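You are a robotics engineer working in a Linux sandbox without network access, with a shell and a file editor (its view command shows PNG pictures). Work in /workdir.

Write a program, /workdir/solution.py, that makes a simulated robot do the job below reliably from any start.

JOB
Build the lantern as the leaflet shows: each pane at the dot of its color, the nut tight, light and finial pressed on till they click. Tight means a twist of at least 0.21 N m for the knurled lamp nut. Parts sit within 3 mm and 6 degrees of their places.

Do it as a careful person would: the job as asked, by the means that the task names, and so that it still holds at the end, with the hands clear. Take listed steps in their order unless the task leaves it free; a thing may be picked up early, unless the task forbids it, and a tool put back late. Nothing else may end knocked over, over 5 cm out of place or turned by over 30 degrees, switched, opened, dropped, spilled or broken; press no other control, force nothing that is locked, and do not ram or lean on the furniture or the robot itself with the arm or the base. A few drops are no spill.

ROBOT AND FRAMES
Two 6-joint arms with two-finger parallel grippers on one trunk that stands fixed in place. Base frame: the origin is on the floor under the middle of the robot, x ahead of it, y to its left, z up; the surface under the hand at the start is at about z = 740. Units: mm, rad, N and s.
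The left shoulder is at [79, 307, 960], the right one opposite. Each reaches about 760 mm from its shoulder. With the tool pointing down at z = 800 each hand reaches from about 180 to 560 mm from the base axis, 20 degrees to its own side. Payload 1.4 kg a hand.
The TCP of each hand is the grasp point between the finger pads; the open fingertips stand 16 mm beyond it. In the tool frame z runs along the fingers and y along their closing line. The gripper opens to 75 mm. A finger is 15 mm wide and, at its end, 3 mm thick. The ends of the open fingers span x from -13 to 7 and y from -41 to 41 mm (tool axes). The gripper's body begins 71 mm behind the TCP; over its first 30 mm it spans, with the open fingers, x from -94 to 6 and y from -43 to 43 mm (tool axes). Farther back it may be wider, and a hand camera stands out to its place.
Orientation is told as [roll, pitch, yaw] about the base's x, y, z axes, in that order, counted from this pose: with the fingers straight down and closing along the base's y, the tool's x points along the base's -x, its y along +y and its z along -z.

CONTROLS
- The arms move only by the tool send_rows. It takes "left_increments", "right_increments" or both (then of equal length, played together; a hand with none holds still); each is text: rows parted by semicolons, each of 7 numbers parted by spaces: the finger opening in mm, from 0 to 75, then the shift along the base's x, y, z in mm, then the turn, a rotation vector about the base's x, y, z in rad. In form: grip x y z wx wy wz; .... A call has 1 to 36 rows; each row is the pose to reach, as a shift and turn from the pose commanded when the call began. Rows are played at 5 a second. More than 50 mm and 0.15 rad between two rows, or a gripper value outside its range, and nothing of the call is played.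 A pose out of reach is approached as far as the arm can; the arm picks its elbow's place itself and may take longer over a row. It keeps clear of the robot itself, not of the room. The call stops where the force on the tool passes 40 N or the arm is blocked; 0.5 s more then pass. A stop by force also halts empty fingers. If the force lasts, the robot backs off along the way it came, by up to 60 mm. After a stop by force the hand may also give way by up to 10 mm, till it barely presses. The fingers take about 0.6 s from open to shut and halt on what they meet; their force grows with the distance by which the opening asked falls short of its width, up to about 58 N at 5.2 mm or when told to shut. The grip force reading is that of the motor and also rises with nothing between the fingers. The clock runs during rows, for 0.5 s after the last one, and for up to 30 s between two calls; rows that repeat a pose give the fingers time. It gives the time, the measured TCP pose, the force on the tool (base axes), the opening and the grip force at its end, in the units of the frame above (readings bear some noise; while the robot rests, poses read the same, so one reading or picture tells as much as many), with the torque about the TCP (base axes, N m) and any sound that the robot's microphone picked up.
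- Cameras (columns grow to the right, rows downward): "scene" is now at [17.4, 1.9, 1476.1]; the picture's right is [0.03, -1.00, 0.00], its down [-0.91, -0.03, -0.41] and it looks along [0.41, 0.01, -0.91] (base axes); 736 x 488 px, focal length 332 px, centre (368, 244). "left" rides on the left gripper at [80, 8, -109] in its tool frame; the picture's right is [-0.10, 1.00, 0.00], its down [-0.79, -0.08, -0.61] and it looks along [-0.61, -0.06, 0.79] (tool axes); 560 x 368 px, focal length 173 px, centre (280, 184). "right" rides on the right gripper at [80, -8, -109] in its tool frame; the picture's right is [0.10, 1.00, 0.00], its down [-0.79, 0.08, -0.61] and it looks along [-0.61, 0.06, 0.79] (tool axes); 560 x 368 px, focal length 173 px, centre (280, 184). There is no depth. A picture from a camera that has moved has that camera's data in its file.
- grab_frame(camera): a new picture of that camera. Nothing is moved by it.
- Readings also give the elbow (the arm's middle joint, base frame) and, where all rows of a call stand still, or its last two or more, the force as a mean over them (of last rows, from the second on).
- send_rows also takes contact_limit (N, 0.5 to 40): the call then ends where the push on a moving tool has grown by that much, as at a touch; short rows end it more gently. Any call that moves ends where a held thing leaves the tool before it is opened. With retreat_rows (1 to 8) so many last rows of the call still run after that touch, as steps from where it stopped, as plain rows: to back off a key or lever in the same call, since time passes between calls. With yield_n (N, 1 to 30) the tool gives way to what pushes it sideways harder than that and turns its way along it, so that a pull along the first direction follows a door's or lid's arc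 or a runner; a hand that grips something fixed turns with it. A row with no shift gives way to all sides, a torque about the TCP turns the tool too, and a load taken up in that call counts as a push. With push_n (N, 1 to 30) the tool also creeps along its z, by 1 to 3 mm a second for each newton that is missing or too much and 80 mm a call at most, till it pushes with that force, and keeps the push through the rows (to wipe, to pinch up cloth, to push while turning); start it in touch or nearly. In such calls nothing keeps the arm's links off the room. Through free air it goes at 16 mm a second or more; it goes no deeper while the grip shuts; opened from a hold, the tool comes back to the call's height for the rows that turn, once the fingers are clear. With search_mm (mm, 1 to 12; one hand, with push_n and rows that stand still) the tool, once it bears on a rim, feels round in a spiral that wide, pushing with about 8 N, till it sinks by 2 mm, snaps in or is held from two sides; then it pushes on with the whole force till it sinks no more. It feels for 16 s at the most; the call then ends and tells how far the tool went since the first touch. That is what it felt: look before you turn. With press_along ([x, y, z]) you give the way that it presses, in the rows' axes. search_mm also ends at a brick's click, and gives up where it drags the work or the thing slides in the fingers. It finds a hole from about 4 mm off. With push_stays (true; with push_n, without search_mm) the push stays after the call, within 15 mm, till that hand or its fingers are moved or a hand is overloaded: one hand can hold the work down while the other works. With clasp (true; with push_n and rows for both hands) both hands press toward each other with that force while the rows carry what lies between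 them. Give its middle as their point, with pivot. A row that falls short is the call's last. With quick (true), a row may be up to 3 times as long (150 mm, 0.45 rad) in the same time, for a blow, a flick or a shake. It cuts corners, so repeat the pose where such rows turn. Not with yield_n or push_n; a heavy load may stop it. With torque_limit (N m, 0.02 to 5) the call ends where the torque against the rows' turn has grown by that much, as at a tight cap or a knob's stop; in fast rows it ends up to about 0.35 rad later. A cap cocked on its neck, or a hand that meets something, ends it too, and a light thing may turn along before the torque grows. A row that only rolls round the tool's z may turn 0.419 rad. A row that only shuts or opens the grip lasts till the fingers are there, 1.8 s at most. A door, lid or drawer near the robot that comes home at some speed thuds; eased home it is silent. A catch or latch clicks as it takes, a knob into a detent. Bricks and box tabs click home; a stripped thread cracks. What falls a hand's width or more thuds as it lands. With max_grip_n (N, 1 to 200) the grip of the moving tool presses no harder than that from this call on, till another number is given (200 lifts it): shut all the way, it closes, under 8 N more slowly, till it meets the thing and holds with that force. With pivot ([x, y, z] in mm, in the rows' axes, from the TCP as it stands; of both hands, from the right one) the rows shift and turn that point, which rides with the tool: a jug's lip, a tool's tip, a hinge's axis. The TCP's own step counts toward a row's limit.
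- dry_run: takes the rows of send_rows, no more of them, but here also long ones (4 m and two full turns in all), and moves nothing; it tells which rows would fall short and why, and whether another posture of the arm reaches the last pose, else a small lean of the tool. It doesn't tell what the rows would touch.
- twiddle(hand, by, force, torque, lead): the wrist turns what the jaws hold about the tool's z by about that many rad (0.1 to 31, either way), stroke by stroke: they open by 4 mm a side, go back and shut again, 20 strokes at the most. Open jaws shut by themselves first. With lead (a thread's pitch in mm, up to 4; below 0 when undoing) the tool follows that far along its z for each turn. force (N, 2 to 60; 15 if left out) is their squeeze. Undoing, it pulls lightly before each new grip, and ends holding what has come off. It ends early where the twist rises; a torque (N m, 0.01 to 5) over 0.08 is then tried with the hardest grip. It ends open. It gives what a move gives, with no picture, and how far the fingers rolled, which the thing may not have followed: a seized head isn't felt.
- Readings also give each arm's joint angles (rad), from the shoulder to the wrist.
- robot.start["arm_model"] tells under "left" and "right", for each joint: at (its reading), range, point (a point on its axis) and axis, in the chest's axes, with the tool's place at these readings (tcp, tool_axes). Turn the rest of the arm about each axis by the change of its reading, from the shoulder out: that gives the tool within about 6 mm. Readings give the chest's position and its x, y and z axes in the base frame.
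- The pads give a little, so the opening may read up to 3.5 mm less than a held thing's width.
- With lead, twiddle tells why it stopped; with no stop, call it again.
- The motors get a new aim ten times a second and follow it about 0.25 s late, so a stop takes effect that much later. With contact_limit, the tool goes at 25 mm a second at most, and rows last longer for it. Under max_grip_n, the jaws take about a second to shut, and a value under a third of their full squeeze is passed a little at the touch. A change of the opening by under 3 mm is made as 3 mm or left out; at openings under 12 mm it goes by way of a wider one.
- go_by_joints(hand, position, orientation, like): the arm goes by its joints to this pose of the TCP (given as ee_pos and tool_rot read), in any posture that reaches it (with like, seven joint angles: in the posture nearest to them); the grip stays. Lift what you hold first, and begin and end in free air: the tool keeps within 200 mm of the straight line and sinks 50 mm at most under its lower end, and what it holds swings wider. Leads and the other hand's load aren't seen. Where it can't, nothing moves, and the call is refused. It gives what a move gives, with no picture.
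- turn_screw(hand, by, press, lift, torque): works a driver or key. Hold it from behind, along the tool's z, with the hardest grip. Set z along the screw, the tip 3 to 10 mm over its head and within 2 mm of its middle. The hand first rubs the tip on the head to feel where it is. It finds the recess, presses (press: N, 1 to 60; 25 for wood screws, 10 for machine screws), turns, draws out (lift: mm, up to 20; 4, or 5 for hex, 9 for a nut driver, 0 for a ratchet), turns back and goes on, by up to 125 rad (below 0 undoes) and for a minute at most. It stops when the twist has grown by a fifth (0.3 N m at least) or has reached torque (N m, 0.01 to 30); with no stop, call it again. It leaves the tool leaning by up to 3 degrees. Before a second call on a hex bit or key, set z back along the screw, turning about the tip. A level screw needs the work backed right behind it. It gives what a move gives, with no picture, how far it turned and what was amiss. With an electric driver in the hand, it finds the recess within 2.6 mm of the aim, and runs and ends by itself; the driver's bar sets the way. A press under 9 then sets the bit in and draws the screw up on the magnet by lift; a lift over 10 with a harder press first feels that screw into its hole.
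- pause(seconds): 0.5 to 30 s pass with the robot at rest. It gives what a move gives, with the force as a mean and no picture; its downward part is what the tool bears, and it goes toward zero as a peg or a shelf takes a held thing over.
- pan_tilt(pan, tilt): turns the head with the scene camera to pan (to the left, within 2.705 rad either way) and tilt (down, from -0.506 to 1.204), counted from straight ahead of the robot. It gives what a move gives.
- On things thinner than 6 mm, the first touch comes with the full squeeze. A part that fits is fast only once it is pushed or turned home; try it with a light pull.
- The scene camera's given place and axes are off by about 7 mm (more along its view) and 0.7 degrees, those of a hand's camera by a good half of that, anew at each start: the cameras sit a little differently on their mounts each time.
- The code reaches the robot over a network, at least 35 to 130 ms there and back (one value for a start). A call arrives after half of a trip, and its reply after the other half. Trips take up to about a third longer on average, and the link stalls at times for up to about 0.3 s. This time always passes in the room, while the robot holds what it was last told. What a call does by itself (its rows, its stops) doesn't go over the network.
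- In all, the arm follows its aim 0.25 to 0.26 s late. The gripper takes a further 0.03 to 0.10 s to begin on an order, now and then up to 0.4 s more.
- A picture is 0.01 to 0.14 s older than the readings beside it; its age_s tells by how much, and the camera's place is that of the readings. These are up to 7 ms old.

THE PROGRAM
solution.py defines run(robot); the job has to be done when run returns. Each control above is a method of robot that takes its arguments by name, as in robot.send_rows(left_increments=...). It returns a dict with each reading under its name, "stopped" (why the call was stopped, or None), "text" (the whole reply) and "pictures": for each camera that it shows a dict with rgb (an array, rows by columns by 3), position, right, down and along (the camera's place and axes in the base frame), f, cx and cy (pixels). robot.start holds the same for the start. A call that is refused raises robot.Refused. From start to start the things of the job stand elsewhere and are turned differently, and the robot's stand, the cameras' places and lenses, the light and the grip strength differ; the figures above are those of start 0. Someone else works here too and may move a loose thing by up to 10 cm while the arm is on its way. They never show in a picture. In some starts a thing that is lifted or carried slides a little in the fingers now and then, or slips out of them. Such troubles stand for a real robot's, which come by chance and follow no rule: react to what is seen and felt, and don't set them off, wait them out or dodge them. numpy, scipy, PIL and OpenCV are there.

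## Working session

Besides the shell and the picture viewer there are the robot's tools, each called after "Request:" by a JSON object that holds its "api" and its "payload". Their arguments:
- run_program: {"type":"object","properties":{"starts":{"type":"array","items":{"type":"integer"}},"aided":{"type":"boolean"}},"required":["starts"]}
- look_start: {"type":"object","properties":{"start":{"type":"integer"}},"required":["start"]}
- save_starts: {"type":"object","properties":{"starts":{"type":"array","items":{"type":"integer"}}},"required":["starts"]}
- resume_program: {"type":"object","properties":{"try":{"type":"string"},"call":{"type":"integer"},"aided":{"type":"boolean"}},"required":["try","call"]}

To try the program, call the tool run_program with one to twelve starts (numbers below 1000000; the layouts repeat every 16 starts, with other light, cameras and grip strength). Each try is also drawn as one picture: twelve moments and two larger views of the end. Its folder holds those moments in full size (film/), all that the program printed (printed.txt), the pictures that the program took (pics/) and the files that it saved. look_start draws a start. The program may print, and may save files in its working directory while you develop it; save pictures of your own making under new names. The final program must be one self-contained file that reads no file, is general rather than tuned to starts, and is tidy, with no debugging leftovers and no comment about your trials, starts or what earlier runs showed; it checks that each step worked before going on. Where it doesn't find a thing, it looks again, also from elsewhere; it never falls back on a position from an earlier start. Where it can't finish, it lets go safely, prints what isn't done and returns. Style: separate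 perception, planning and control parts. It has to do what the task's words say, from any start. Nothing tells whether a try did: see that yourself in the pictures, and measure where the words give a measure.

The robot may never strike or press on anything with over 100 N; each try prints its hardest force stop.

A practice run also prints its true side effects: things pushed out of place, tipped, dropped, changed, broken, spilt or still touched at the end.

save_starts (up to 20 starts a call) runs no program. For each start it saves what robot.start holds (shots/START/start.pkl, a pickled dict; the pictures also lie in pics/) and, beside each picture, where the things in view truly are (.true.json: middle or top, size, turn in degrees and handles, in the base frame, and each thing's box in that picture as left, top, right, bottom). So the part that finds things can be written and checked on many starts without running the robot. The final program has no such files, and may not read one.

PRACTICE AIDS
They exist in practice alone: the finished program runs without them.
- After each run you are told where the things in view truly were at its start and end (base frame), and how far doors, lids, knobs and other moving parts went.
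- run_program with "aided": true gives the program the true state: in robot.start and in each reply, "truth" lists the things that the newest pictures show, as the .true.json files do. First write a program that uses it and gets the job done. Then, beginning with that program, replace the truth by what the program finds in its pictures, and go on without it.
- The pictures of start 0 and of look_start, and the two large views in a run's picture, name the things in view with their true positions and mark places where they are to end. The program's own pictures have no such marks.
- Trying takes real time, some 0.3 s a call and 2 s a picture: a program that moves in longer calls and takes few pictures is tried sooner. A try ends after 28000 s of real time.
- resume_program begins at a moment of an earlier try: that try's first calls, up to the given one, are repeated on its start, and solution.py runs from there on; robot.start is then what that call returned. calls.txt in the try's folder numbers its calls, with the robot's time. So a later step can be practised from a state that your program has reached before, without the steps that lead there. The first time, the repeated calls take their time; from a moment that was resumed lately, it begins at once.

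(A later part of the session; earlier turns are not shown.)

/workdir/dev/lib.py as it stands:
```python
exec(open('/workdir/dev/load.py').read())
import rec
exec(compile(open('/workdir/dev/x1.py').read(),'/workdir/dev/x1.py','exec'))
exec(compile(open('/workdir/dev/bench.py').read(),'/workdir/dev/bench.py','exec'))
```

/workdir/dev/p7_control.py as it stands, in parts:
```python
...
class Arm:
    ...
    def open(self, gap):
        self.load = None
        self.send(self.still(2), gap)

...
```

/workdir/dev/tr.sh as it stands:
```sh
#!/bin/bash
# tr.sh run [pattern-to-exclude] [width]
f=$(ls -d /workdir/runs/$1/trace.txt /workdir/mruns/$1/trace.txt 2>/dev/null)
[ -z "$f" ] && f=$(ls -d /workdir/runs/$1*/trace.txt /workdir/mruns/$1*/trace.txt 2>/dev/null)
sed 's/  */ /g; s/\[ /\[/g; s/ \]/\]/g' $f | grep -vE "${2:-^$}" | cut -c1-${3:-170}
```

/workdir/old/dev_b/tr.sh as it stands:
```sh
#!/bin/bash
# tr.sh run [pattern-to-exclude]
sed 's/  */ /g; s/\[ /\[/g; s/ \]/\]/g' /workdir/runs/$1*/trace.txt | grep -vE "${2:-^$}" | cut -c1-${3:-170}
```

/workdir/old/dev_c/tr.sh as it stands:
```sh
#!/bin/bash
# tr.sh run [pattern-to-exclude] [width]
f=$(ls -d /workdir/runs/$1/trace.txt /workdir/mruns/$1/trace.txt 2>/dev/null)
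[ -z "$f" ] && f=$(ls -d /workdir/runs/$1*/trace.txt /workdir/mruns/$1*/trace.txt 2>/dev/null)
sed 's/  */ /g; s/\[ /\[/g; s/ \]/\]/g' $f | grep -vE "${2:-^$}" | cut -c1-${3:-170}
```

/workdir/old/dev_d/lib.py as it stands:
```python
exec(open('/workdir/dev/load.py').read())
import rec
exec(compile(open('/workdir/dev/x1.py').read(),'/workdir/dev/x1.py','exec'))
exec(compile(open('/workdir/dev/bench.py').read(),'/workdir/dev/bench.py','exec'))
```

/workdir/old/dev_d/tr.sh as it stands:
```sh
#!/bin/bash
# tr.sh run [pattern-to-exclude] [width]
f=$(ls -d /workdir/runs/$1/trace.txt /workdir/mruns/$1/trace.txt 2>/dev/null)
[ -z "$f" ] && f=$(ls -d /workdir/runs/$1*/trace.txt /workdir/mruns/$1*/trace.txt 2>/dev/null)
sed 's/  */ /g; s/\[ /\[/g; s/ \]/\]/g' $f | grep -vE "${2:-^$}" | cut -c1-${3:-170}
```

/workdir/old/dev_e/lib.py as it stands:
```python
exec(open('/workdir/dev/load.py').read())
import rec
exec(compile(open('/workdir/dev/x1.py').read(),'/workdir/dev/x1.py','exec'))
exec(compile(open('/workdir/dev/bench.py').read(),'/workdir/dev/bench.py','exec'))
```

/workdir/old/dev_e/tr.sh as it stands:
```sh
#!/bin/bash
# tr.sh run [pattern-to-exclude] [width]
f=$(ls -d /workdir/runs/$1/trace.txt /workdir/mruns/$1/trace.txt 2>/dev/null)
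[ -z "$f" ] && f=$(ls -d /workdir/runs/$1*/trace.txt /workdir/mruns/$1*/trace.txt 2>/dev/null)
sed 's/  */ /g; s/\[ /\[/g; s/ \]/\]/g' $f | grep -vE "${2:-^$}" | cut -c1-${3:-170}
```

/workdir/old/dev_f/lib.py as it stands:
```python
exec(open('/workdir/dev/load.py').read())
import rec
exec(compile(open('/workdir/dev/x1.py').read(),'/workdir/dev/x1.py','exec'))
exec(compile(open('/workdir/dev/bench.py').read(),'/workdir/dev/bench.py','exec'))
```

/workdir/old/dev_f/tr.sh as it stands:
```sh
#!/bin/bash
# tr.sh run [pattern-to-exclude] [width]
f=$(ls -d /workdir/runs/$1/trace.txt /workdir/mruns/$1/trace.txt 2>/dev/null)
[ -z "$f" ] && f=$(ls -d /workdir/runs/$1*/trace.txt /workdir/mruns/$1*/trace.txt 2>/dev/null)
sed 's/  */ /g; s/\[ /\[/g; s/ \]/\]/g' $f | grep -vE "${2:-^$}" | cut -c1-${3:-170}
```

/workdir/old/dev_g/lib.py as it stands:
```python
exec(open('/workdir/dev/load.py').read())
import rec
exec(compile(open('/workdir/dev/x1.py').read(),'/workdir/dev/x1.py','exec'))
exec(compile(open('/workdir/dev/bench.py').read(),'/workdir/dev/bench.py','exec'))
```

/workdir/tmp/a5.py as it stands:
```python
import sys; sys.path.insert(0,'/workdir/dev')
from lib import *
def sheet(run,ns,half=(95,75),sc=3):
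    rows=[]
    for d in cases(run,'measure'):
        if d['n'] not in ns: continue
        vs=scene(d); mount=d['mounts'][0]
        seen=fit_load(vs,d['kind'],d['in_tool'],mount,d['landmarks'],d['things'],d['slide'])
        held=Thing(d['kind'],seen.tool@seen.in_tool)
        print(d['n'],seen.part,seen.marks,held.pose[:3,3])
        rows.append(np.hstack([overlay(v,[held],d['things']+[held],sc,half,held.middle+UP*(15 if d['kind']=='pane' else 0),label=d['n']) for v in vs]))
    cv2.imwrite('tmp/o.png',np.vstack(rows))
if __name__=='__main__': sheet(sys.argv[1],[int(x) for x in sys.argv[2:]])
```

View /workdir/tmp/o.png

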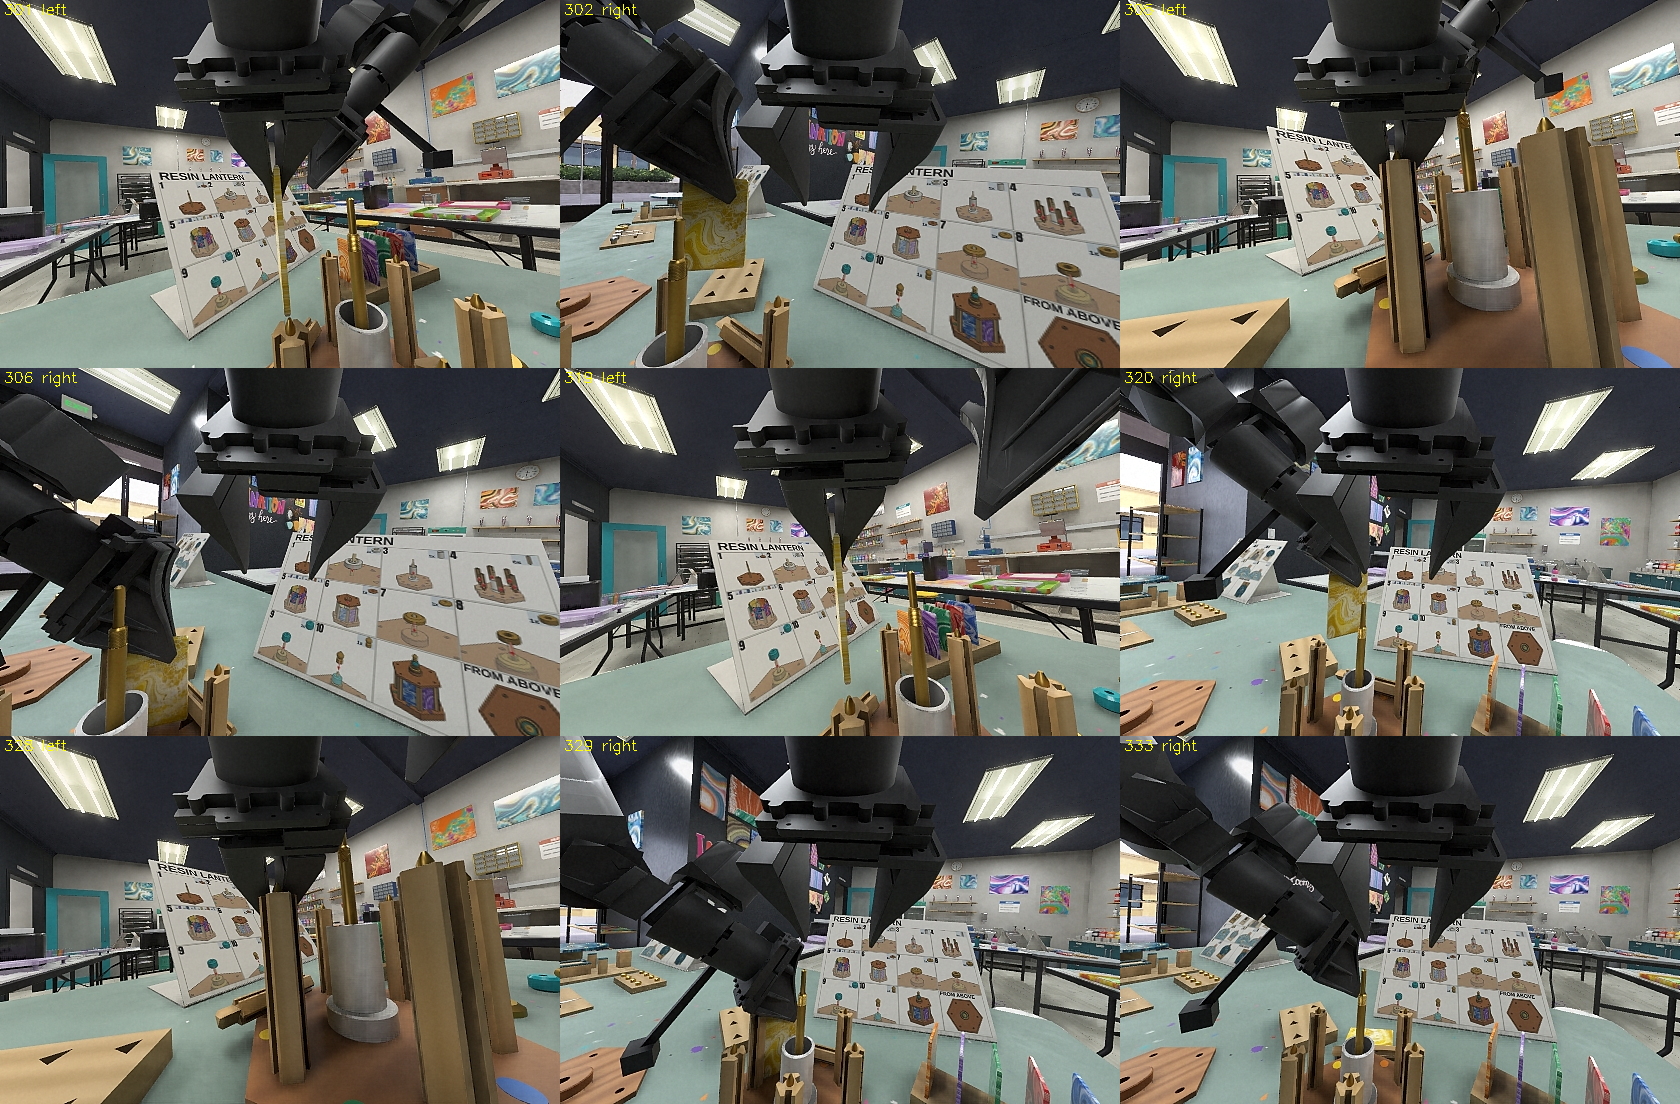

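```bash
cd /workdir; dev/tr.sh 037_start45 'settle|fit | go |checkpoint| own' 150 | awk '/MOVE carry post/{c++} c>=1 && c<=3' | cut -c1-150
```

```text
[118] MOVE carry post left 1.11 tilt 20.0 from [456.94 261.07 763.3] to [427.73 78.85 764.] clock 208.0
[120] aim post 0.72 [825] [-0.71 -1.46 0.91 0. 0. -0.01]
[122] aim post 0.73 [794] [0.08 0.05 0.04 0. -0. 0.]
[124] shut [-0.44 0.1 -0.52] F [3.5 0.4 4.] T [-0.01 0.11 0.] gap 18.2/52 
[128] measure 0.69 0.72 slid [-0.33 0.55 -0.] dG [0.43 -0.52 -1.24 0. -0. -0.01] drift [0.42 1.17 -0.14]
[128] align 16 [-1.08 2.99 16.32] [0.84 0.09 0.54]
[134] measure 0.75 0.68 slid [0.17 -0.02 -0.] dG [-0.07 0.04 0.29 -0. 0. -0.] drift [0.53 1.23 -0.05]
[134] align 16 [0.48 -0.35 0.17] [0.17 -0.13 0.18]
[135] sank 12 [-0.32 -0.02 11.8] F [0.1 0.6 3.1] T [0.1 0.03 0.] gap 18.0/52 
[136] sank -2 [-0.22 0.35 -0.47] F [1. 0.3 5.8] T [0.15 0.15 -0.04] gap 18.0/53 
[136] at [-0.22 0.35 -0.47]
[140] seat post 2 0.75 [-0.14 -0.08 0.1 0.01 -0. -0.]
[140] MOVE carry post left 0.78 tilt 35.0 from [413.93 282.26 763.3] to [368.53 45.35 764.] clock 246.3
[142] aim post 0.72 [743] [0.88 -0.5 0.97 0. 0. 0.]
[144] aim post 0.72 [659] [-0.01 0.55 0.17 0. 0. -0.]
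[146] shut [-0.79 -0.16 -0.35] F [-1.3 0.9 1.5] T [0.05 0.09 0.01] gap 18.0/53 
[150] measure 0.72 0.7 slid [-0.46 -0.57 -0.] dG [0.17 -0.28 -0.73 -0. -0.01 -0.] drift [0.09 0.33 -0.49]
[150] align 16 [-0.5 2.59 14.67] [0.6 -0.56 0.11]
[156] measure 0.67 0.7 slid [-0.24 -0.11 -0.] dG [0.11 0.04 -0.02 -0. 0. -0.] drift [0.07 0.29 -0.75]
[156] align 16 [0.27 -0.28 -0.69] [0.04 0.01 0.11]
[157] sank 12 [0.22 0.14 12.54] F [0.4 -0.3 3.8] T [0.06 0.12 -0.04] gap 18.0/53 
[158] sank -2 [0.18 0.04 -1.2] F [-0.3 0.8 7.1] T [0.12 0.18 0.] gap 18.0/53 
[158] at [0.18 0.04 -1.2]
[162] seat post 2 0.77 [-0.1 -0.25 0.03 0.01 -0. 0.]
[162] MOVE carry post left 0.76 tilt 35.0 from [437.11 324.84 763.3] to [427.12 146.2 764.] clock 284.4
[164] aim post 0.72 [564] [0.95 1.19 1.01 0. 0. 0.01]
[166] aim post 0.72 [477] [0.13 0.39 0.3 0. 0. -0.]
[168] shut [-0.29 -0.32 -0.67] F [0.4 0.6 1.7] T [0. 0.1 -0.04] gap 18.0/53 
[172] measure 0.43 0.68 slid [-0.56 0.33 0.01] dG [3.84 0.26 -4.57 -0.01 0.06 0.01] drift [-0.6 2.08 0.3]
[172] align 16 [-4.33 9.67 16.34] [4.11 1.32 -0.45]
[180] measure 0.22 0.63 slid [-0.83 1.4 0.] dG [-0.05 -0.36 1.3 0. -0.03 -0.] drift [-0.07 -0.53 3.38]
[180] measure 0.38 0.64 slid [0.02 0.03 -0.] dG [1.309e+01 -7.000e-01 -2.710e+00 -4.000e-02 1.000e-02 -6.000e-02] drift [0.85 -2.03 3.52]
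[180] align 16 [3.71 2.68 -2.05] [-0.72 -1.64 3.2]
[188] measure 0.36 0.68 slid [0.21 -0.18 0.] dG [2.83 0.19 -2.07 0. 0.04 0.01] drift [-0.85 1.74 -0.24]
[188] align 16 [-5.17 7.46 -4.13] [2.85 1.79 -0.16]
[192] measure 0.36 0.68 slid [0.06 -0.22 -0.] dG [-0.52 0. 0.32 0. -0.01 0.] drift [-0.56 1.97 -0.26]
[192] align 16 [0.46 -0.25 -0.18] [-0.4 -0.05 0.01]
[193] sank 12 [0.15 -1.06 15.14] F [-0.7 0.5 7.1] T [0.35 0.2 -0.06] gap 18.0/53 
[194] felt [6.76 -6.95 9.02] F [0.2 -0.9 7.6] T [0.31 0.22 -0.03] gap 18.0/53 the left tool went since the first touch: [3.0, -2.6, -5.6]
[194] sank 12 [6.76 -6.95 9.02] F [0.2 -0.9 7.6] T [0.31 0.22 -0.03] gap 18.0/53 the left tool went since the first touch: [3.0, -2.6, -5.6]
[195] sank -2 [11.47 -13.08 3.09] F [-1.9 -1.4 11.7] T [0.36 0.18 0.06] gap 18.0/53 
[197] measure 0.37 0.66 slid [-0.04 1.09 0.] dG [1.62 0.7 0.43 0. 0.01 0.01] drift [-1.16 -0.17 1.37]
[197] at [11.64 -16.04 3.27]
[197] blocked 1 Gate(height=16.0, tolerance=0.7, feel=True)
[198] align 16 [-4.55 -2.86 -6.47] [-1.17 -0.1 -1.04]
[203] measure 0.34 0.67 slid [0.15 -0.98 -0.] dG [0.07 0.14 -0.12 0. 0. 0.01] drift [-0.34 1.88 -0.5]
[203] align 16 [0.37 4.38 -1.92] [0.64 0.11 -0.07]
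[210] measure 0.33 0.64 slid [-0.19 -0.31 0.] dG [-0.35 0. 0.18 0. -0.01 0.] drift [-0.27 1.75 -0.]
[210] align 16 [1.11 -0.73 1.03] [-0.59 -0.37 -0.18]
[213] measure 0.33 0.64 slid [0.29 0.2 -0.] dG [0.64 0. -0.42 0. 0.01 0.] drift [-0.6 1.51 -0.07]
[213] align 16 [-1.47 0.68 -0.12] [0.68 0.45 -0.28]
[217] measure 0.32 0.66 slid [-0.24 -0.3 0.] dG [-0.15 0.01 -0.04 0. -0. 0.] drift [-0.33 1.84 -0.05]
[217] align 16 [0.83 -0.07 0.07] [-0.41 -0.28 -0.]
[218] sank 12 [0.39 -0.4 12.1] F [-0.9 0.9 1.9] T [0.07 0.04 -0.03] gap 18.0/52 
[219] sank -2 [0.64 -0.33 -1.45] F [0.3 0.4 3.2] T [0.1 0.03 -0.03] gap 18.0/53 
[219] at [0.64 -0.33 -1.45]
[223] seat post 2 0.24 [0.32 0.3 -0.17 -0. -0.01 -0.02]
```

```bash
cd /workdir; python tmp/a5.py 037_start45 172 217
```

```text
172 0.42961824857271635 0.6787482930416883 [422.253 155.637 799.799]
217 0.31545494112905975 0.6611694883338004 [427.217 146.503 783.57 ]
```

View /workdir/tmp/o.png

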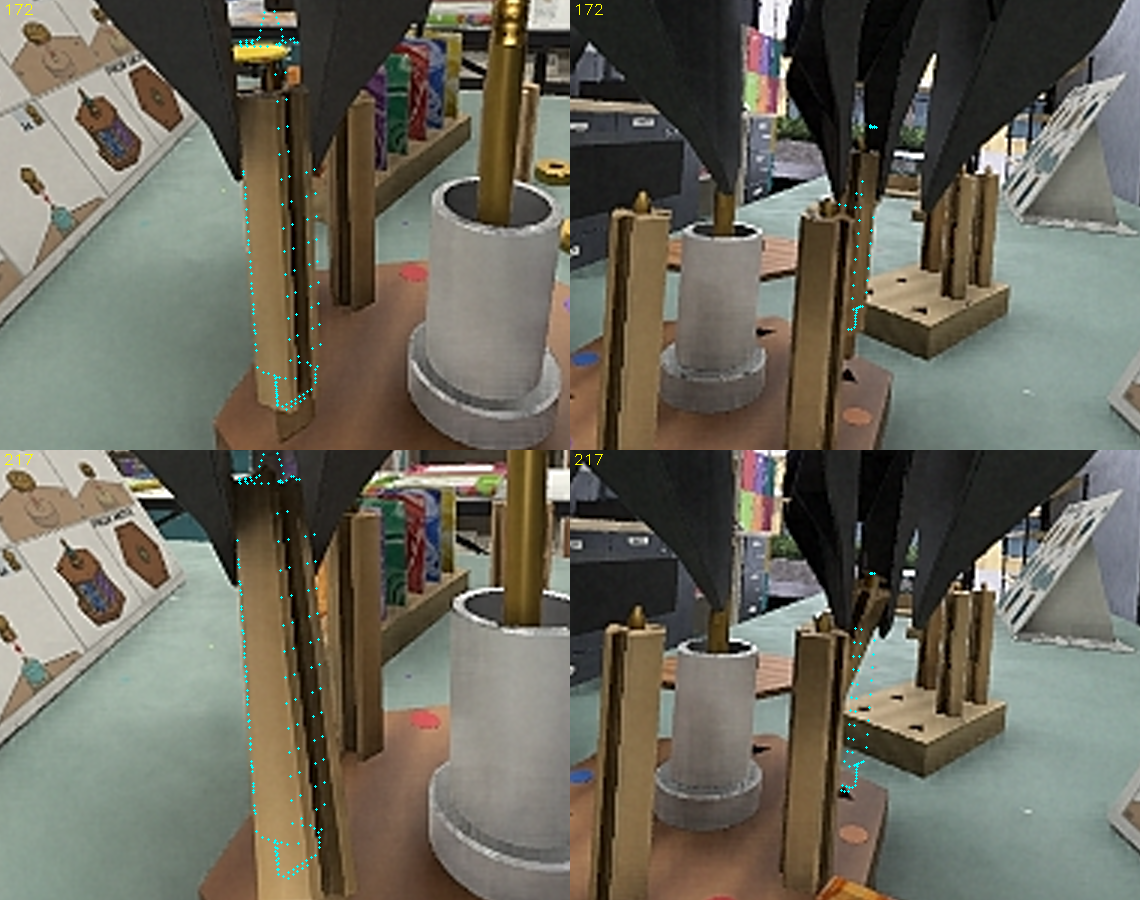

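```bash
cd /workdir; cat > tmp/q.py <<'E'
import sys,re,glob,collections,numpy as np
np.set_printoptions(precision=2,suppress=True,linewidth=200)
M=collections.defaultdict(list); S=collections.defaultdict(list); A=collections.defaultdict(list)
for f in sorted(sum([glob.glob(f'/workdir/runs/{r}*/trace.txt') for r in sys.argv[1:]],[])):
    run=f.split('/')[3][1:].replace('_start','/')
    for l in open(f):
        a=l.split()
        if 'MOVE' in l: kind=a[3]
        if len(a)>3 and a[1]=='measure' and float(a[2])<1: M[kind].append((float(a[2]),float(a[3]),run+a[0]))
        if len(a)>3 and a[1]=='seat': S[kind].append((float(a[4]),run+a[0]))
        if len(a)>3 and a[1]=='own': A[kind].append((float(a[2]),run+a[0]))
for k,v in M.items():
    q=np.array([x[:2] for x in v]); print('meas',k,len(v),np.percentile(q[:,0],[1,5,25,50]),'ratio',np.percentile(q[:,0]/q[:,1],[1,5,25,50]),[f'{x[2]}{x[0]}/{x[1]}' for x in sorted(v,key=lambda x:x[0]/x[1]) if '7/45' not in x[2]][:4])
for k,v in S.items(): print('seat',k,len(v),np.percentile([x[0] for x in v],[5,25,50]),[f'{x[1]}{x[0]}' for x in sorted(v)[:6]])
for k,v in A.items(): print('own',k,len(v),np.percentile([x[0] for x in v],[5,25,50]),[f'{x[1]}{x[0]}' for x in sorted(v)[:6]])
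E
python tmp/q.py 032 037
```

```text
meas light 116 [0.43 0.45 0.51 0.55] ratio [0.65 0.68 0.74 0.84] ['32/42[63]0.5/0.78', '32/34[53]0.41/0.63', '37/52[63]0.44/0.67', '32/30[63]0.47/0.7']
meas tube 135 [0.31 0.41 0.56 0.62] ratio [0.55 0.68 0.86 1.  ] ['32/38[88]0.2/0.66', '32/35[168]0.32/0.62', '32/35[152]0.4/0.65', '37/51[85]0.33/0.53']
meas post 344 [0.33 0.46 0.52 0.57] ratio [0.52 0.76 0.87 0.95] ['32/28[207]0.51/0.72', '32/35[277]0.39/0.55', '32/42[258]0.55/0.75', '32/42[218]0.53/0.72']
meas pane 486 [0.33 0.53 0.59 0.64] ratio [0.7  0.91 1.02 1.11] ['32/31[300]0.21/0.38', '37/52[416]0.3/0.48', '37/52[398]0.33/0.51', '32/31[300]0.25/0.37']
meas roof 88 [0.27 0.52 0.65 0.68] ratio [0.64 1.04 1.21 1.34] ['37/53[441]0.28/0.49', '32/28[415]0.22/0.34', '37/51[443]0.48/0.53', '37/51[447]0.48/0.5']
meas cap 89 [0.42 0.47 0.54 0.57] ratio [0.71 0.78 0.89 0.97] ['32/34[638]0.42/0.6', '32/33[416]0.39/0.55', '37/52[538]0.44/0.62', '32/33[419]0.42/0.58']
meas nut 92 [0.31 0.44 0.52 0.58] ratio [0.51 0.71 0.82 0.98] ['37/46[508]0.3/0.61', '37/46[511]0.31/0.6', '37/46[505]0.36/0.6', '37/50[527]0.38/0.6']
meas bead 64 [0.43 0.46 0.5  0.56] ratio [0.72 0.76 0.88 0.92] ['32/29[589]0.44/0.63', '32/34[746]0.41/0.56', '32/29[596]0.47/0.63', '37/44[572]0.5/0.66']
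meas finial 85 [0.26 0.31 0.48 0.59] ratio [0.57 0.61 0.89 1.07] ['32/29[632]0.25/0.46', '32/34[788]0.26/0.45', '37/52[712]0.29/0.49', '32/34[776]0.31/0.52']
seat light 24 [0.51 0.57 0.59] ['37/51[75]0.34', '37/46[79]0.51', '37/50[73]0.51', '37/49[76]0.55', '32/32[68]0.56', '37/44[78]0.57']
seat tube 25 [0.51 0.57 0.61] ['32/36[94]0.47', '32/35[173]0.51', '37/51[101]0.51', '32/34[105]0.52', '37/50[106]0.56', '37/52[101]0.56']
seat post 144 [0.54 0.58 0.63] ['37/45[223]0.24', '37/54[252]0.49', '32/33[141]0.52', '32/33[186]0.53', '32/34[196]0.53', '37/54[210]0.53']
seat pane 152 [0.44 0.53 0.58] ['37/45[333]0.31', '32/31[316]0.38', '32/36[255]0.38', '32/29[276]0.41', '32/33[287]0.42', '32/33[330]0.42']
seat roof 25 [0.42 0.49 0.54] ['32/29[472]0.32', '37/51[464]0.42', '32/35[562]0.44', '32/31[362]0.46', '37/44[423]0.46', '37/50[498]0.46']
seat cap 25 [0.54 0.6  0.63] ['32/34[643]0.5', '37/52[543]0.53', '37/47[477]0.56', '32/36[448]0.58', '32/32[526]0.59', '32/42[497]0.6']
seat nut 25 [0.48 0.59 0.64] ['32/34[670]0.46', '32/33[444]0.47', '37/49[488]0.52', '37/50[552]0.54', '37/51[517]0.56', '37/48[513]0.57']
seat bead 24 [0.58 0.64 0.66] ['37/46[598]0.58', '37/51[601]0.58', '32/35[690]0.59', '37/52[644]0.59', '32/36[546]0.62', '32/34[754]0.63']
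seat finial 40 [0.49 0.54 0.6 ] ['32/34[829]0.42', '32/35[743]0.45', '37/46[640]0.49', '37/51[642]0.49', '37/49[639]0.5', '32/29[636]0.51']
own post 298 [0.5  0.59 0.64] ['32/35[232]0.39', '32/33[163]0.44', '32/35[230]0.44', '32/33[161]0.45', '37/50[129]0.45', '32/32[242]0.46']
own pane 313 [0.45 0.51 0.56] ['37/45[335]0.18', '32/31[318]0.33', '32/29[367]0.38', '32/29[311]0.41', '32/34[517]0.42', '32/34[519]0.42']
own finial 36 [0.32 0.45 0.53] ['37/52[724]0.26', '32/36[594]0.27', '32/33[615]0.34', '32/28[634]0.4', '32/33[601]0.4', '32/33[607]0.41']
own tube 2 [0.64 0.65 0.66] ['32/35[175]0.64', '32/35[177]0.67']
own roof 2 [0.63 0.63 0.64] ['37/47[419]0.63', '37/47[421]0.64']
own cap 4 [0.52 0.54 0.55] ['37/47[468]0.52', '37/47[460]0.54', '37/47[458]0.57', '37/47[470]0.58']
own nut 2 [0.57 0.59 0.61] ['37/47[501]0.57', '37/47[499]0.65']
```

```bash
cd /workdir; wc dev/p*.py; cat dev/p1_geom.py dev/p2_arm.py
```

```text
   244    949   8732 dev/p1_geom.py
   219   1500  11789 dev/p2_arm.py
   199   1224  10406 dev/p3_vision.py
   220   1409  10576 dev/p4_parts.py
   159   1101   9010 dev/p5_see.py
   200   1238  10404 dev/p5b_find.py
   450   2927  23428 dev/p6_plan.py
   209   1019   9614 dev/p7_control.py
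   566   3220  29908 dev/p8_skills.py
   140    643   6468 dev/p9_job.py
  2606  15230 130335 total
import collections
import functools
import itertools
import math

import cv2
import numpy as np
from scipy.sparse.csgraph import dijkstra
from scipy.spatial import ConvexHull
from scipy.spatial.distance import cdist
from scipy.spatial.transform import Rotation

cv2.setNumThreads(1)


# =============================================================================
# Geometry. Poses are 4x4 matrices; lengths are mm, angles rad.
# =============================================================================

UP = np.array([0.0, 0.0, 1.0])
DEG = math.pi / 180


def rotation(vector):
    return cv2.Rodrigues(np.asarray(vector, float).reshape(3, 1))[0]


def rotation_vector(matrix):
    return Rotation.from_matrix(matrix[:3, :3]).as_rotvec()


def frame(position=(0, 0, 0), turn=(0, 0, 0)):
    """A pose from a position and either a rotation vector or a matrix."""
    turn = np.asarray(turn, float)
    pose = np.eye(4)
    pose[:3, :3] = turn if turn.ndim == 2 else rotation(turn)
    pose[:3, 3] = position
    return pose


def upright(position, yaw=0.0):
    return frame(position, (0, 0, yaw))


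def inverse(pose):
    return np.linalg.inv(pose)


def apply(pose, points):
    return np.asarray(points, float) @ pose[:3, :3].T + pose[:3, 3]


def shifted(pose, shift):
    return frame(pose[:3, 3] + shift, pose[:3, :3])


def nudged(pose, step):
    """The pose shifted and turned about its origin, both in the outer axes."""
    return frame(pose[:3, 3] + step[:3], rotation(step[3:6]) @ pose[:3, :3])


def turned_about(pose, point, turn):
    spin = rotation(turn)
    return frame(point - spin @ point, spin) @ pose


def difference(target, pose):
    """The step that nudges pose onto target."""
    return np.r_[target[:3, 3] - pose[:3, 3], rotation_vector(target[:3, :3] @ pose[:3, :3].T)]


def straight_line(start, end, spacing=5.0):
    """Poses from start to end, both included."""
    step = difference(end, start)
    count = math.ceil(max(length(step[:3]), 150 * length(step[3:]), 1e-6) / spacing)
    return np.array([nudged(start, step * k / count) for k in range(count + 1)])


def unit(vector):
    vector = np.asarray(vector, float)
    return vector / np.maximum(np.linalg.norm(vector, axis=-1, keepdims=True), 1e-9)


def length(vector):
    return float(np.linalg.norm(vector))


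def heading(angle):
    return np.array([math.cos(angle), math.sin(angle), 0.0])


def azimuth(vector):
    return math.atan2(vector[1], vector[0])


def wrap(angle, period=2 * math.pi):
    return (angle + period / 2) % period - period / 2


def yaw_of(pose):
    return azimuth(pose[:3, 0])


def lean_of(pose):
    return math.acos(np.clip(pose[2, 2], -1, 1))


def regular_polygon(radius, sides, phase=0.0, centre=(0, 0)):
    angles = phase + np.arange(sides) * 2 * math.pi / sides
    return np.c_[np.cos(angles), np.sin(angles)] * radius + centre[:2]


def at_height(outline, z):
    return np.c_[outline, np.full(len(outline), float(z))]


def nearest_rotation(matrix):
    u, _, vt = np.linalg.svd(matrix)
    return u @ vt


class Shape:
    """A rigid thing: convex solids that hide and collide, and edges that show in pictures."""

    def __init__(self):
        self.points = np.zeros((0, 3))
        self.tangents = np.zeros((0, 3))
        self.planes = np.zeros((0, 4))
        self.solids = []
        self.hulls = []
        self.cones = []

    def line(self, a, b, spacing=3.0):
        a, b = np.asarray(a, float), np.asarray(b, float)
        count = max(1, round(length(b - a) / spacing) - 1)
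        along = np.arange(1, count + 1)[:, None] / (count + 1)
        return self._edge(a + along * (b - a), np.tile(unit(b - a), (count, 1)))

    def loop(self, corners, spacing=3.0):
        for a, b in zip(corners, np.roll(corners, -1, axis=0)):
            self.line(a, b, spacing)
        return self

    def circle(self, centre, radius, spacing=3.0):
        ring = at_height(regular_polygon(1.0, max(12, round(2 * math.pi * radius / spacing))), 0)
        return self._edge(ring * radius + centre, np.cross(UP, ring))

    def solid(self, corners):
        self.solids.append(len(self.planes))
        self.planes = np.vstack([self.planes, np.unique(ConvexHull(corners).equations.round(5), axis=0)])
        self.hulls.append(corners)
        return self

    def box(self, low, high):
        return self.solid(np.array(list(itertools.product(*zip(low, high))), float))

    def prism(self, outline, low, high, spacing=None):
        """An upright convex prism; its edges are used only if they are given a spacing."""
        bottom, top = at_height(outline, low), at_height(outline, high)
        if spacing:
            self.loop(bottom, spacing).loop(top, spacing)
            for a, b in zip(bottom, top):
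                self.line(a, b, spacing)
        return self.solid(np.vstack([bottom, top]))

    def lathe(self, profile, spacing=3.0, centre=(0, 0), rims=True):
        """A body of revolution about z, from (radius, height) pairs going upward."""
        for (r0, z0), (r1, z1) in zip(profile, profile[1:]):
            if z1 > z0:
                self.cones.append((np.array([*centre, 0.0]), r0, z0, r1, z1, spacing))
                self.solid(np.vstack([at_height(regular_polygon(r, 16, centre=centre), z)
                                      for r, z in ((r0, z0), (r1, z1))]))
        for radius, z in profile if rims else ():
            if radius > 2:
                self.circle((*centre, z), radius, spacing)
        return self

    def _edge(self, points, tangents):
        self.points = np.vstack([self.points, points])
        self.tangents = np.vstack([self.tangents, tangents])
        return self

    def edges_from(self, eye):
        """Points and tangents of the edges and contours seen from eye (own axes)."""
        points, tangents = [self.points], [self.tangents]
        for centre, r0, z0, r1, z1, spacing in self.cones:
            x, y, z = eye - centre
            cosine = (r0 + (r1 - r0) * (z - z0) / (z1 - z0)) / max(math.hypot(x, y), 1e-6)
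            if abs(cosine) < 0.98:
                count = max(1, round(math.hypot(r1 - r0, z1 - z0) / spacing))
                along = (np.arange(count)[:, None] + 0.5) / count
                for side in (-1, 1):
                    out = heading(math.atan2(y, x) + side * math.acos(cosine))
                    a, b = centre + out * r0 + UP * z0, centre + out * r1 + UP * z1
                    points.append(a + along * (b - a))
                    tangents.append(np.tile(unit(b - a), (count, 1)))
        points, tangents = np.vstack(points), np.vstack(tangents)
        seen = ~self.hides(points, eye, -0.1)
        return points[seen], tangents[seen]

    def hides(self, points, eye, margin):
        """Which points lie behind or inside the solids, grown by margin, as seen from eye."""
        if not self.solids or not len(points):
            return np.zeros(len(points), bool)
        start = (self.planes[:, :3] @ points.T + self.planes[:, 3:] - margin).astype(np.float32)
        change = (self.planes @ np.r_[eye, 1.0] - margin).astype(np.float32)[:, None] - start
        crossing = -start / np.where(change == 0, np.float32(1e-9), change)
        enter = np.maximum.reduceat(np.where(change < 0, crossing, 0), self.solids)
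        leave = np.minimum.reduceat(np.where(change >= 0, crossing, 1), self.solids)
        return (np.maximum(enter, 0) < np.minimum(leave, 1)).any(axis=0)

    def clearance(self, points):
        """A lower bound of each point's distance from the solids."""
        return np.maximum.reduceat(self.planes[:, :3] @ points.T + self.planes[:, 3:], self.solids).min(axis=0)

    def corners(self):
        return np.vstack(self.hulls)

    def bounds(self):
        return self.corners.min(axis=0), self.corners.max(axis=0)

    def middle(self):
        return np.mean(self.bounds, axis=0)

    def radius(self):
        return float(np.linalg.norm(self.corners - self.middle, axis=1).max())

    def inner(self):
        """Some points well inside the shape."""
        points = np.random.default_rng(0).uniform(*self.bounds, (1500, 3))
        return points[self.clearance(points) < -1][:36]

    def balls(self):
        """Balls (x, y, z, radius) that roughly fill the shape."""
        axes = [np.linspace(low + 2, high - 2, math.ceil((high - low) / 14) + 1) for low, high in zip(*self.bounds)]
        grid = np.unique(np.array(list(itertools.product(*axes))), axis=0)
        grid = grid[self.clearance(grid) < 3]
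        return np.c_[grid, np.full(len(grid), 3.0)]


# =============================================================================
# Model of the robot. Its joints are turn, shoulder, elbow, wrist pitch, wrist yaw and roll.
# =============================================================================

SIDES = {"left": 1, "right": -1}
TOOL_DOWN = np.diag([-1.0, 1.0, -1.0])


def tool_pose(position, yaw=0.0, tilt=0.0):
    """The tool with its closing line level, pointing down and tilted toward the heading yaw."""
    return frame(position, rotation(UP * yaw) @ rotation((0, -tilt, 0)) @ TOOL_DOWN)


class Linkage:
    """Closed-form kinematics of one arm; every method takes stacks of poses or joints."""

    SHOULDER_OUT, UPPER, FORE, WRIST = 20.0, 264.0, (-60.0, 245.0), 74.0
    WRIST_TO_TCP = np.array([44.0, 0.0, 166.4])
    LOW = np.array([-2.55, -1.536, 0.035, -1.536, -1.536, -2.059])
    HIGH = np.array([2.55, 2.059, 3.054, 1.536, 1.536, 2.059])
    GUARD = np.array([(x, side * y, z, radius) for side in (-1, 1) for x, y, z, radius in (
        (0, 40, 14, 20), (-74, 46, -58, 27), (-8, 46, -58, 27), (-90, 40, -86, 12), (92, 0, -122, 20), (-44, 0, -166, 40))])

    def __init__(self, side, chest):
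        self.root = np.asarray(chest, float) + (60.0, 300.0 * side, 0.0)

    def joints(self, poses, offsets=0.0):
        """Joint angles, and how far (rad) they are from the nearest limit; below 0 out of reach."""
        axes = poses[..., :3, :3]
        wrist = poses[..., :3, 3] - axes @ self.WRIST_TO_TCP - self.root
        turn = np.arctan2(wrist[..., 1], wrist[..., 0])
        out = np.stack([np.cos(turn), np.sin(turn), np.zeros_like(turn)], axis=-1)
        along = axes[..., 2]
        pitch = np.arctan2((along * out).sum(axis=-1), along[..., 2])
        pitch = np.where(pitch < -0.5, pitch + 2 * math.pi, pitch)
        yaw = np.arcsin(np.clip(np.cross(out, along)[..., 2], -1, 1))
        across = out * np.cos(pitch)[..., None] - UP * np.sin(pitch)[..., None]
        roll = np.arctan2(-(across * axes[..., 1]).sum(axis=-1), (across * axes[..., 0]).sum(axis=-1))
        u = np.hypot(wrist[..., 0], wrist[..., 1]) - self.SHOULDER_OUT - self.WRIST * np.sin(pitch)
        z = wrist[..., 2] - self.WRIST * np.cos(pitch)
        fore = math.hypot(*self.FORE)
        cosine = (u * u + z * z - self.UPPER ** 2 - fore ** 2) / (2 * self.UPPER * fore)
        bend = np.arccos(np.clip(cosine, -1, 1))
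        shoulder = np.arctan2(u, z) - np.arctan2(fore * np.sin(bend), self.UPPER + fore * np.cos(bend))
        elbow = bend - math.atan2(*self.FORE)
        angles = np.stack([turn, shoulder, elbow, pitch - shoulder - elbow, yaw, roll], axis=-1) - offsets
        margin = np.minimum(angles - self.LOW, self.HIGH - angles).min(axis=-1)
        return angles, np.minimum(margin, np.minimum(bend - 0.3, (1 - cosine) * 4))

    def chain(self, angles):
        """The tool's pose, and each joint's axis and a point on it."""
        turn, shoulder, elbow, wrist, yaw, roll = np.moveaxis(np.asarray(angles, float), -1, 0)[..., None]
        out = np.concatenate([np.cos(turn), np.sin(turn), np.zeros_like(turn)], axis=-1)
        side = np.cross(UP, out)

        def pitched(angle):
            return out * np.cos(angle) - UP * np.sin(angle), out * np.sin(angle) + UP * np.cos(angle)

        points = [self.root + 0 * out, self.root + self.SHOULDER_OUT * out]
        points.append(points[-1] + self.UPPER * pitched(shoulder)[1])
        across, along = pitched(shoulder + elbow)
        points.append(points[-1] + self.FORE[0] * across + self.FORE[1] * along)
        across, along = pitched(shoulder + elbow + wrist)
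        points += [points[-1] + self.WRIST * along] * 2
        z = along * np.cos(yaw) + side * np.sin(yaw)
        x = across * np.cos(roll) + np.cross(z, across) * np.sin(roll)
        poses = np.zeros(x.shape[:-1] + (4, 4))
        poses[..., :3, :3] = np.stack([x, np.cross(z, x), z], axis=-1)
        poses[..., :3, 3] = points[-1] + poses[..., :3, :3] @ self.WRIST_TO_TCP
        poses[..., 3, 3] = 1
        return poses, np.stack([UP + 0 * out, side, side, side, -across, z], axis=-2), np.stack(points, axis=-2)

    def body_clearance(self, angles):
        """How far the hand is from where the robot stops it for the sake of its own stand and shoulders."""
        tools = self.chain(np.atleast_2d(angles))[0]
        x, y, z = np.moveaxis(self.GUARD[:, :3] @ tools[:, :3, :3].transpose(0, 2, 1) + tools[:, None, :3, 3], -1, 0)
        stand = np.stack([x - 153, np.abs(y) - 430, z - 860])
        shoulder = np.stack([np.hypot(x - 60, np.abs(y) - 300) - 55, z - 1010])
        return (np.minimum(*(np.linalg.norm(np.maximum(beyond, 0), axis=0) for beyond in (stand, shoulder)))
                - self.GUARD[:, 3]).min(axis=1)


class Calibration:
    """Where hand and camera truly are, given the readings; learnt from sightings of the base.

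    Its values are six joint offsets, six joints' give under the arm's weight (rad per N m),
    the error of the camera's mount and the error of the arm's root.
    """

    MOUNTS = {1: frame((80, 7.7, -108.6), (-0.49664, -0.54734, 1.6017)),
              -1: frame((80, -7.7, -108.6), (-0.53356, -0.48354, 1.41522))}
    GIVE = np.array([0.0, 0.03, 0.06, 0.35, 0.7, 0.3]) * DEG
    SPREAD = np.r_[np.array([0.6, 0.6, 0.6, 2.5, 2.5, 2.5, 0.01, 0.03, 0.04, 0.15, 0.2, 0.2]) * DEG,
                   2.2, 2.2, 4.0, 0.004, 0.004, 0.004, 15, 15, 10, 0.01, 0.012, 0.015]
    NOISE = np.array([0.5, 0.5, 0.5, 0.002, 0.002, 0.002])

    def __init__(self, side, chest):
        self.side, self.linkage = side, Linkage(side, chest)
        self.values = np.zeros(len(self.SPREAD))
        self.whitening = np.diag(1 / self.SPREAD)
        self.expected = self.values.copy()
        self.sightings = []

    def mount(self, values=None):
        values = self.values if values is None else values
        return self.MOUNTS[self.side] @ frame(values[12:15], values[15:18])

    def _root(self, values):
        return shifted(turned_about(np.eye(4), self.linkage.root, values[21:24]), values[18:21])

    def _weight_torques(self, angles):
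        tool, axes, points = self.linkage.chain(angles)
        gripper = tool[..., :3, 3] + tool[..., :3, :3] @ (-40.0, 0.0, -95.0)
        centres = np.concatenate([(points[..., :5, :] + points[..., 1:, :]) / 2, gripper[..., None, :]], axis=-2)
        weights = np.triu(np.tile([0.0, 1.4, 1.0, 0.45, 0.4, 0.7], (6, 1))) * 9.81e-3
        levers = weights @ centres - weights.sum(axis=1)[:, None] * points
        return (axes * np.cross(UP, levers)).sum(axis=-1)

    def chain(self, angles, values=None):
        """The true pose of the tool and places of the joints at these joint readings."""
        values = self.values if values is None else values
        bent = angles + values[:6] + (self.GIVE + values[6:12]) * self._weight_torques(angles)
        tool, _, points = self.linkage.chain(bent)
        root = self._root(values)
        return root @ tool, apply(root, points)

    def tool(self, angles):
        return self.chain(angles)[0]

    def joints(self, poses):
        """The joint readings that bring the tool to these true poses, and their margins."""
        angles, margin = self.linkage.joints(inverse(self._root(self.values)) @ poses, self.values[:6])
        return angles - (self.GIVE + self.values[6:12]) * self._weight_torques(angles), margin

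    def set_mount(self, values, covariance):
        floor = np.diag([0.3, 0.3, 0.5, 0.002, 0.002, 0.002]) ** 2
        self.values[12:18] = self.expected[12:18] = values
        self.whitening[12:18, 12:18] = np.linalg.cholesky(np.linalg.inv(covariance + floor)).T

    def learn(self, angles, seen, true):
        """Take in that a thing at the pose true was seen at the pose seen in the camera."""
        self.sightings.append((angles, inverse(seen), true))
        angles, back, true = (np.array(column) for column in zip(*self.sightings))

        def misses(values):
            error = np.linalg.inv(true) @ self.chain(angles, values)[0] @ self.mount(values) @ np.linalg.inv(back)
            return np.c_[error[:, :3, 3], Rotation.from_matrix(error[:, :3, :3]).as_rotvec()] / self.NOISE

        for _ in range(2):
            miss = misses(self.values)
            weights = 1 / np.sqrt(1 + (miss ** 2).sum(axis=1, keepdims=True) / 30)
            slopes = np.column_stack([((misses(self.values + step) - miss) * weights).ravel() / step.max()
                                      for step in np.diag(self.SPREAD * 1e-3)])
            wanted = np.r_[-(miss * weights).ravel(), self.whitening @ (self.expected - self.values)]
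            self.values += np.linalg.lstsq(np.vstack([slopes, self.whitening]) * self.SPREAD, wanted,
                                           rcond=None)[0] * self.SPREAD


class Hand:
    """The gripper's form in the tool's axes."""

    OPEN = 75.0
    PINCH = np.array([0.0, 0.0, 10.0])
    LEVELS = np.array([16, 8, 0, -10, -25, -40, -53])
    THICKNESS = {-1: np.array([2.4, 3.9, 5.3, 7.0, 13.1, 19.4, 24.8]),
                 1: np.array([2.2, 3.9, 5.5, 7.6, 14.4, 21.4, 25.6])}
    NEAR_EDGE = {-1: 6.0 + (16 - LEVELS) * 0.0014, 1: 6.0 - (16 - LEVELS) * 0.027}
    FAR_EDGE = np.array([-6.6, -13.0, -19.8, -27.7, -39.9, -52.0, -63.0])

    @classmethod
    def _fingers(cls, side, gap):
        """For each finger, three of its edges from the tip upward."""
        for finger in (-1, 1):
            way = finger * side
            back = np.c_[cls.NEAR_EDGE[finger], way * (gap / 2 + cls.THICKNESS[finger]), cls.LEVELS]
            face = np.c_[cls.NEAR_EDGE[finger], np.full(7, way * gap / 2), cls.LEVELS]
            far = np.c_[cls.FAR_EDGE, way * (gap / 2 + np.maximum(0, -cls.LEVELS) * 0.04), cls.LEVELS]
            yield back, face, far

    @classmethod
    def outline(cls, side, gap):
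        """The fingers' edges as the hand's own camera sees them."""
        shape = Shape()
        for back, face, far in cls._fingers(side, gap):
            for edge in (back, far[:5]):
                for a, b in zip(edge, edge[1:]):
                    shape.line(a, b, 2.0)
            shape.line(face[0], back[0], 0.6)
        return shape

    @classmethod
    @functools.lru_cache(maxsize=64)
    def shape(cls, side, gap):
        """Solids that hide things."""
        shape = Shape()
        for edges, levels in itertools.product(cls._fingers(side, gap), ([0, 3], [3, 6])):
            shape.solid(np.vstack([edge[levels] for edge in edges]))
        reach = max(43.0, gap / 2 + 27)
        shape.box((-76, -reach, -72), (9, reach, -53)).box((-94, -45, -101), (7, 45, -71))
        return shape.prism(regular_polygon(33, 12, centre=(-44, 0)), -200, -101)

    @classmethod
    @functools.lru_cache(maxsize=64)
    def balls(cls, gap):
        """Balls (x, y, z, radius) that fill the hand."""
        balls = []
        for z, count in ((14.5, 3), (8, 3), (0, 4), (-9, 4), (-19, 4), (-31, 4), (-45, 3), (-60, 3)):
            radius = np.interp(-z, -cls.LEVELS, cls.THICKNESS[1]) / 2 + 0.5
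            for x in np.linspace(7 - radius, np.interp(-z, -cls.LEVELS, cls.FAR_EDGE) + radius, count):
                balls += [(x, way * (gap / 2 + radius - 0.5), z, radius) for way in (-1, 1)]
        balls += [(x, y, -64, 12) for x in (-62, -34, -5) for y in (-32, -11, 11, 32)]
        balls += [(x, y, -85, 17) for x in (-80, -56, -32, -8) for y in (-30, -10, 10, 30)]
        balls += [(-44, 0, z, 35) for z in (-115, -140)]
        balls += [(x, y, z, 8) for x, z in ((-70, -59), (-88, -77)) for y in (-38, -24, -10, 0, 10, 24, 38)]
        balls += [(-68, way * (gap / 2 + out), -62, 12) for way in (-1, 1) for out in (4, 20)]
        balls += [(x, 0, -122, 12) for x in (5, 25, 45, 65)] + [(84, y, -116, 14) for y in (-9, 9)]
        return np.array(balls, float)
```

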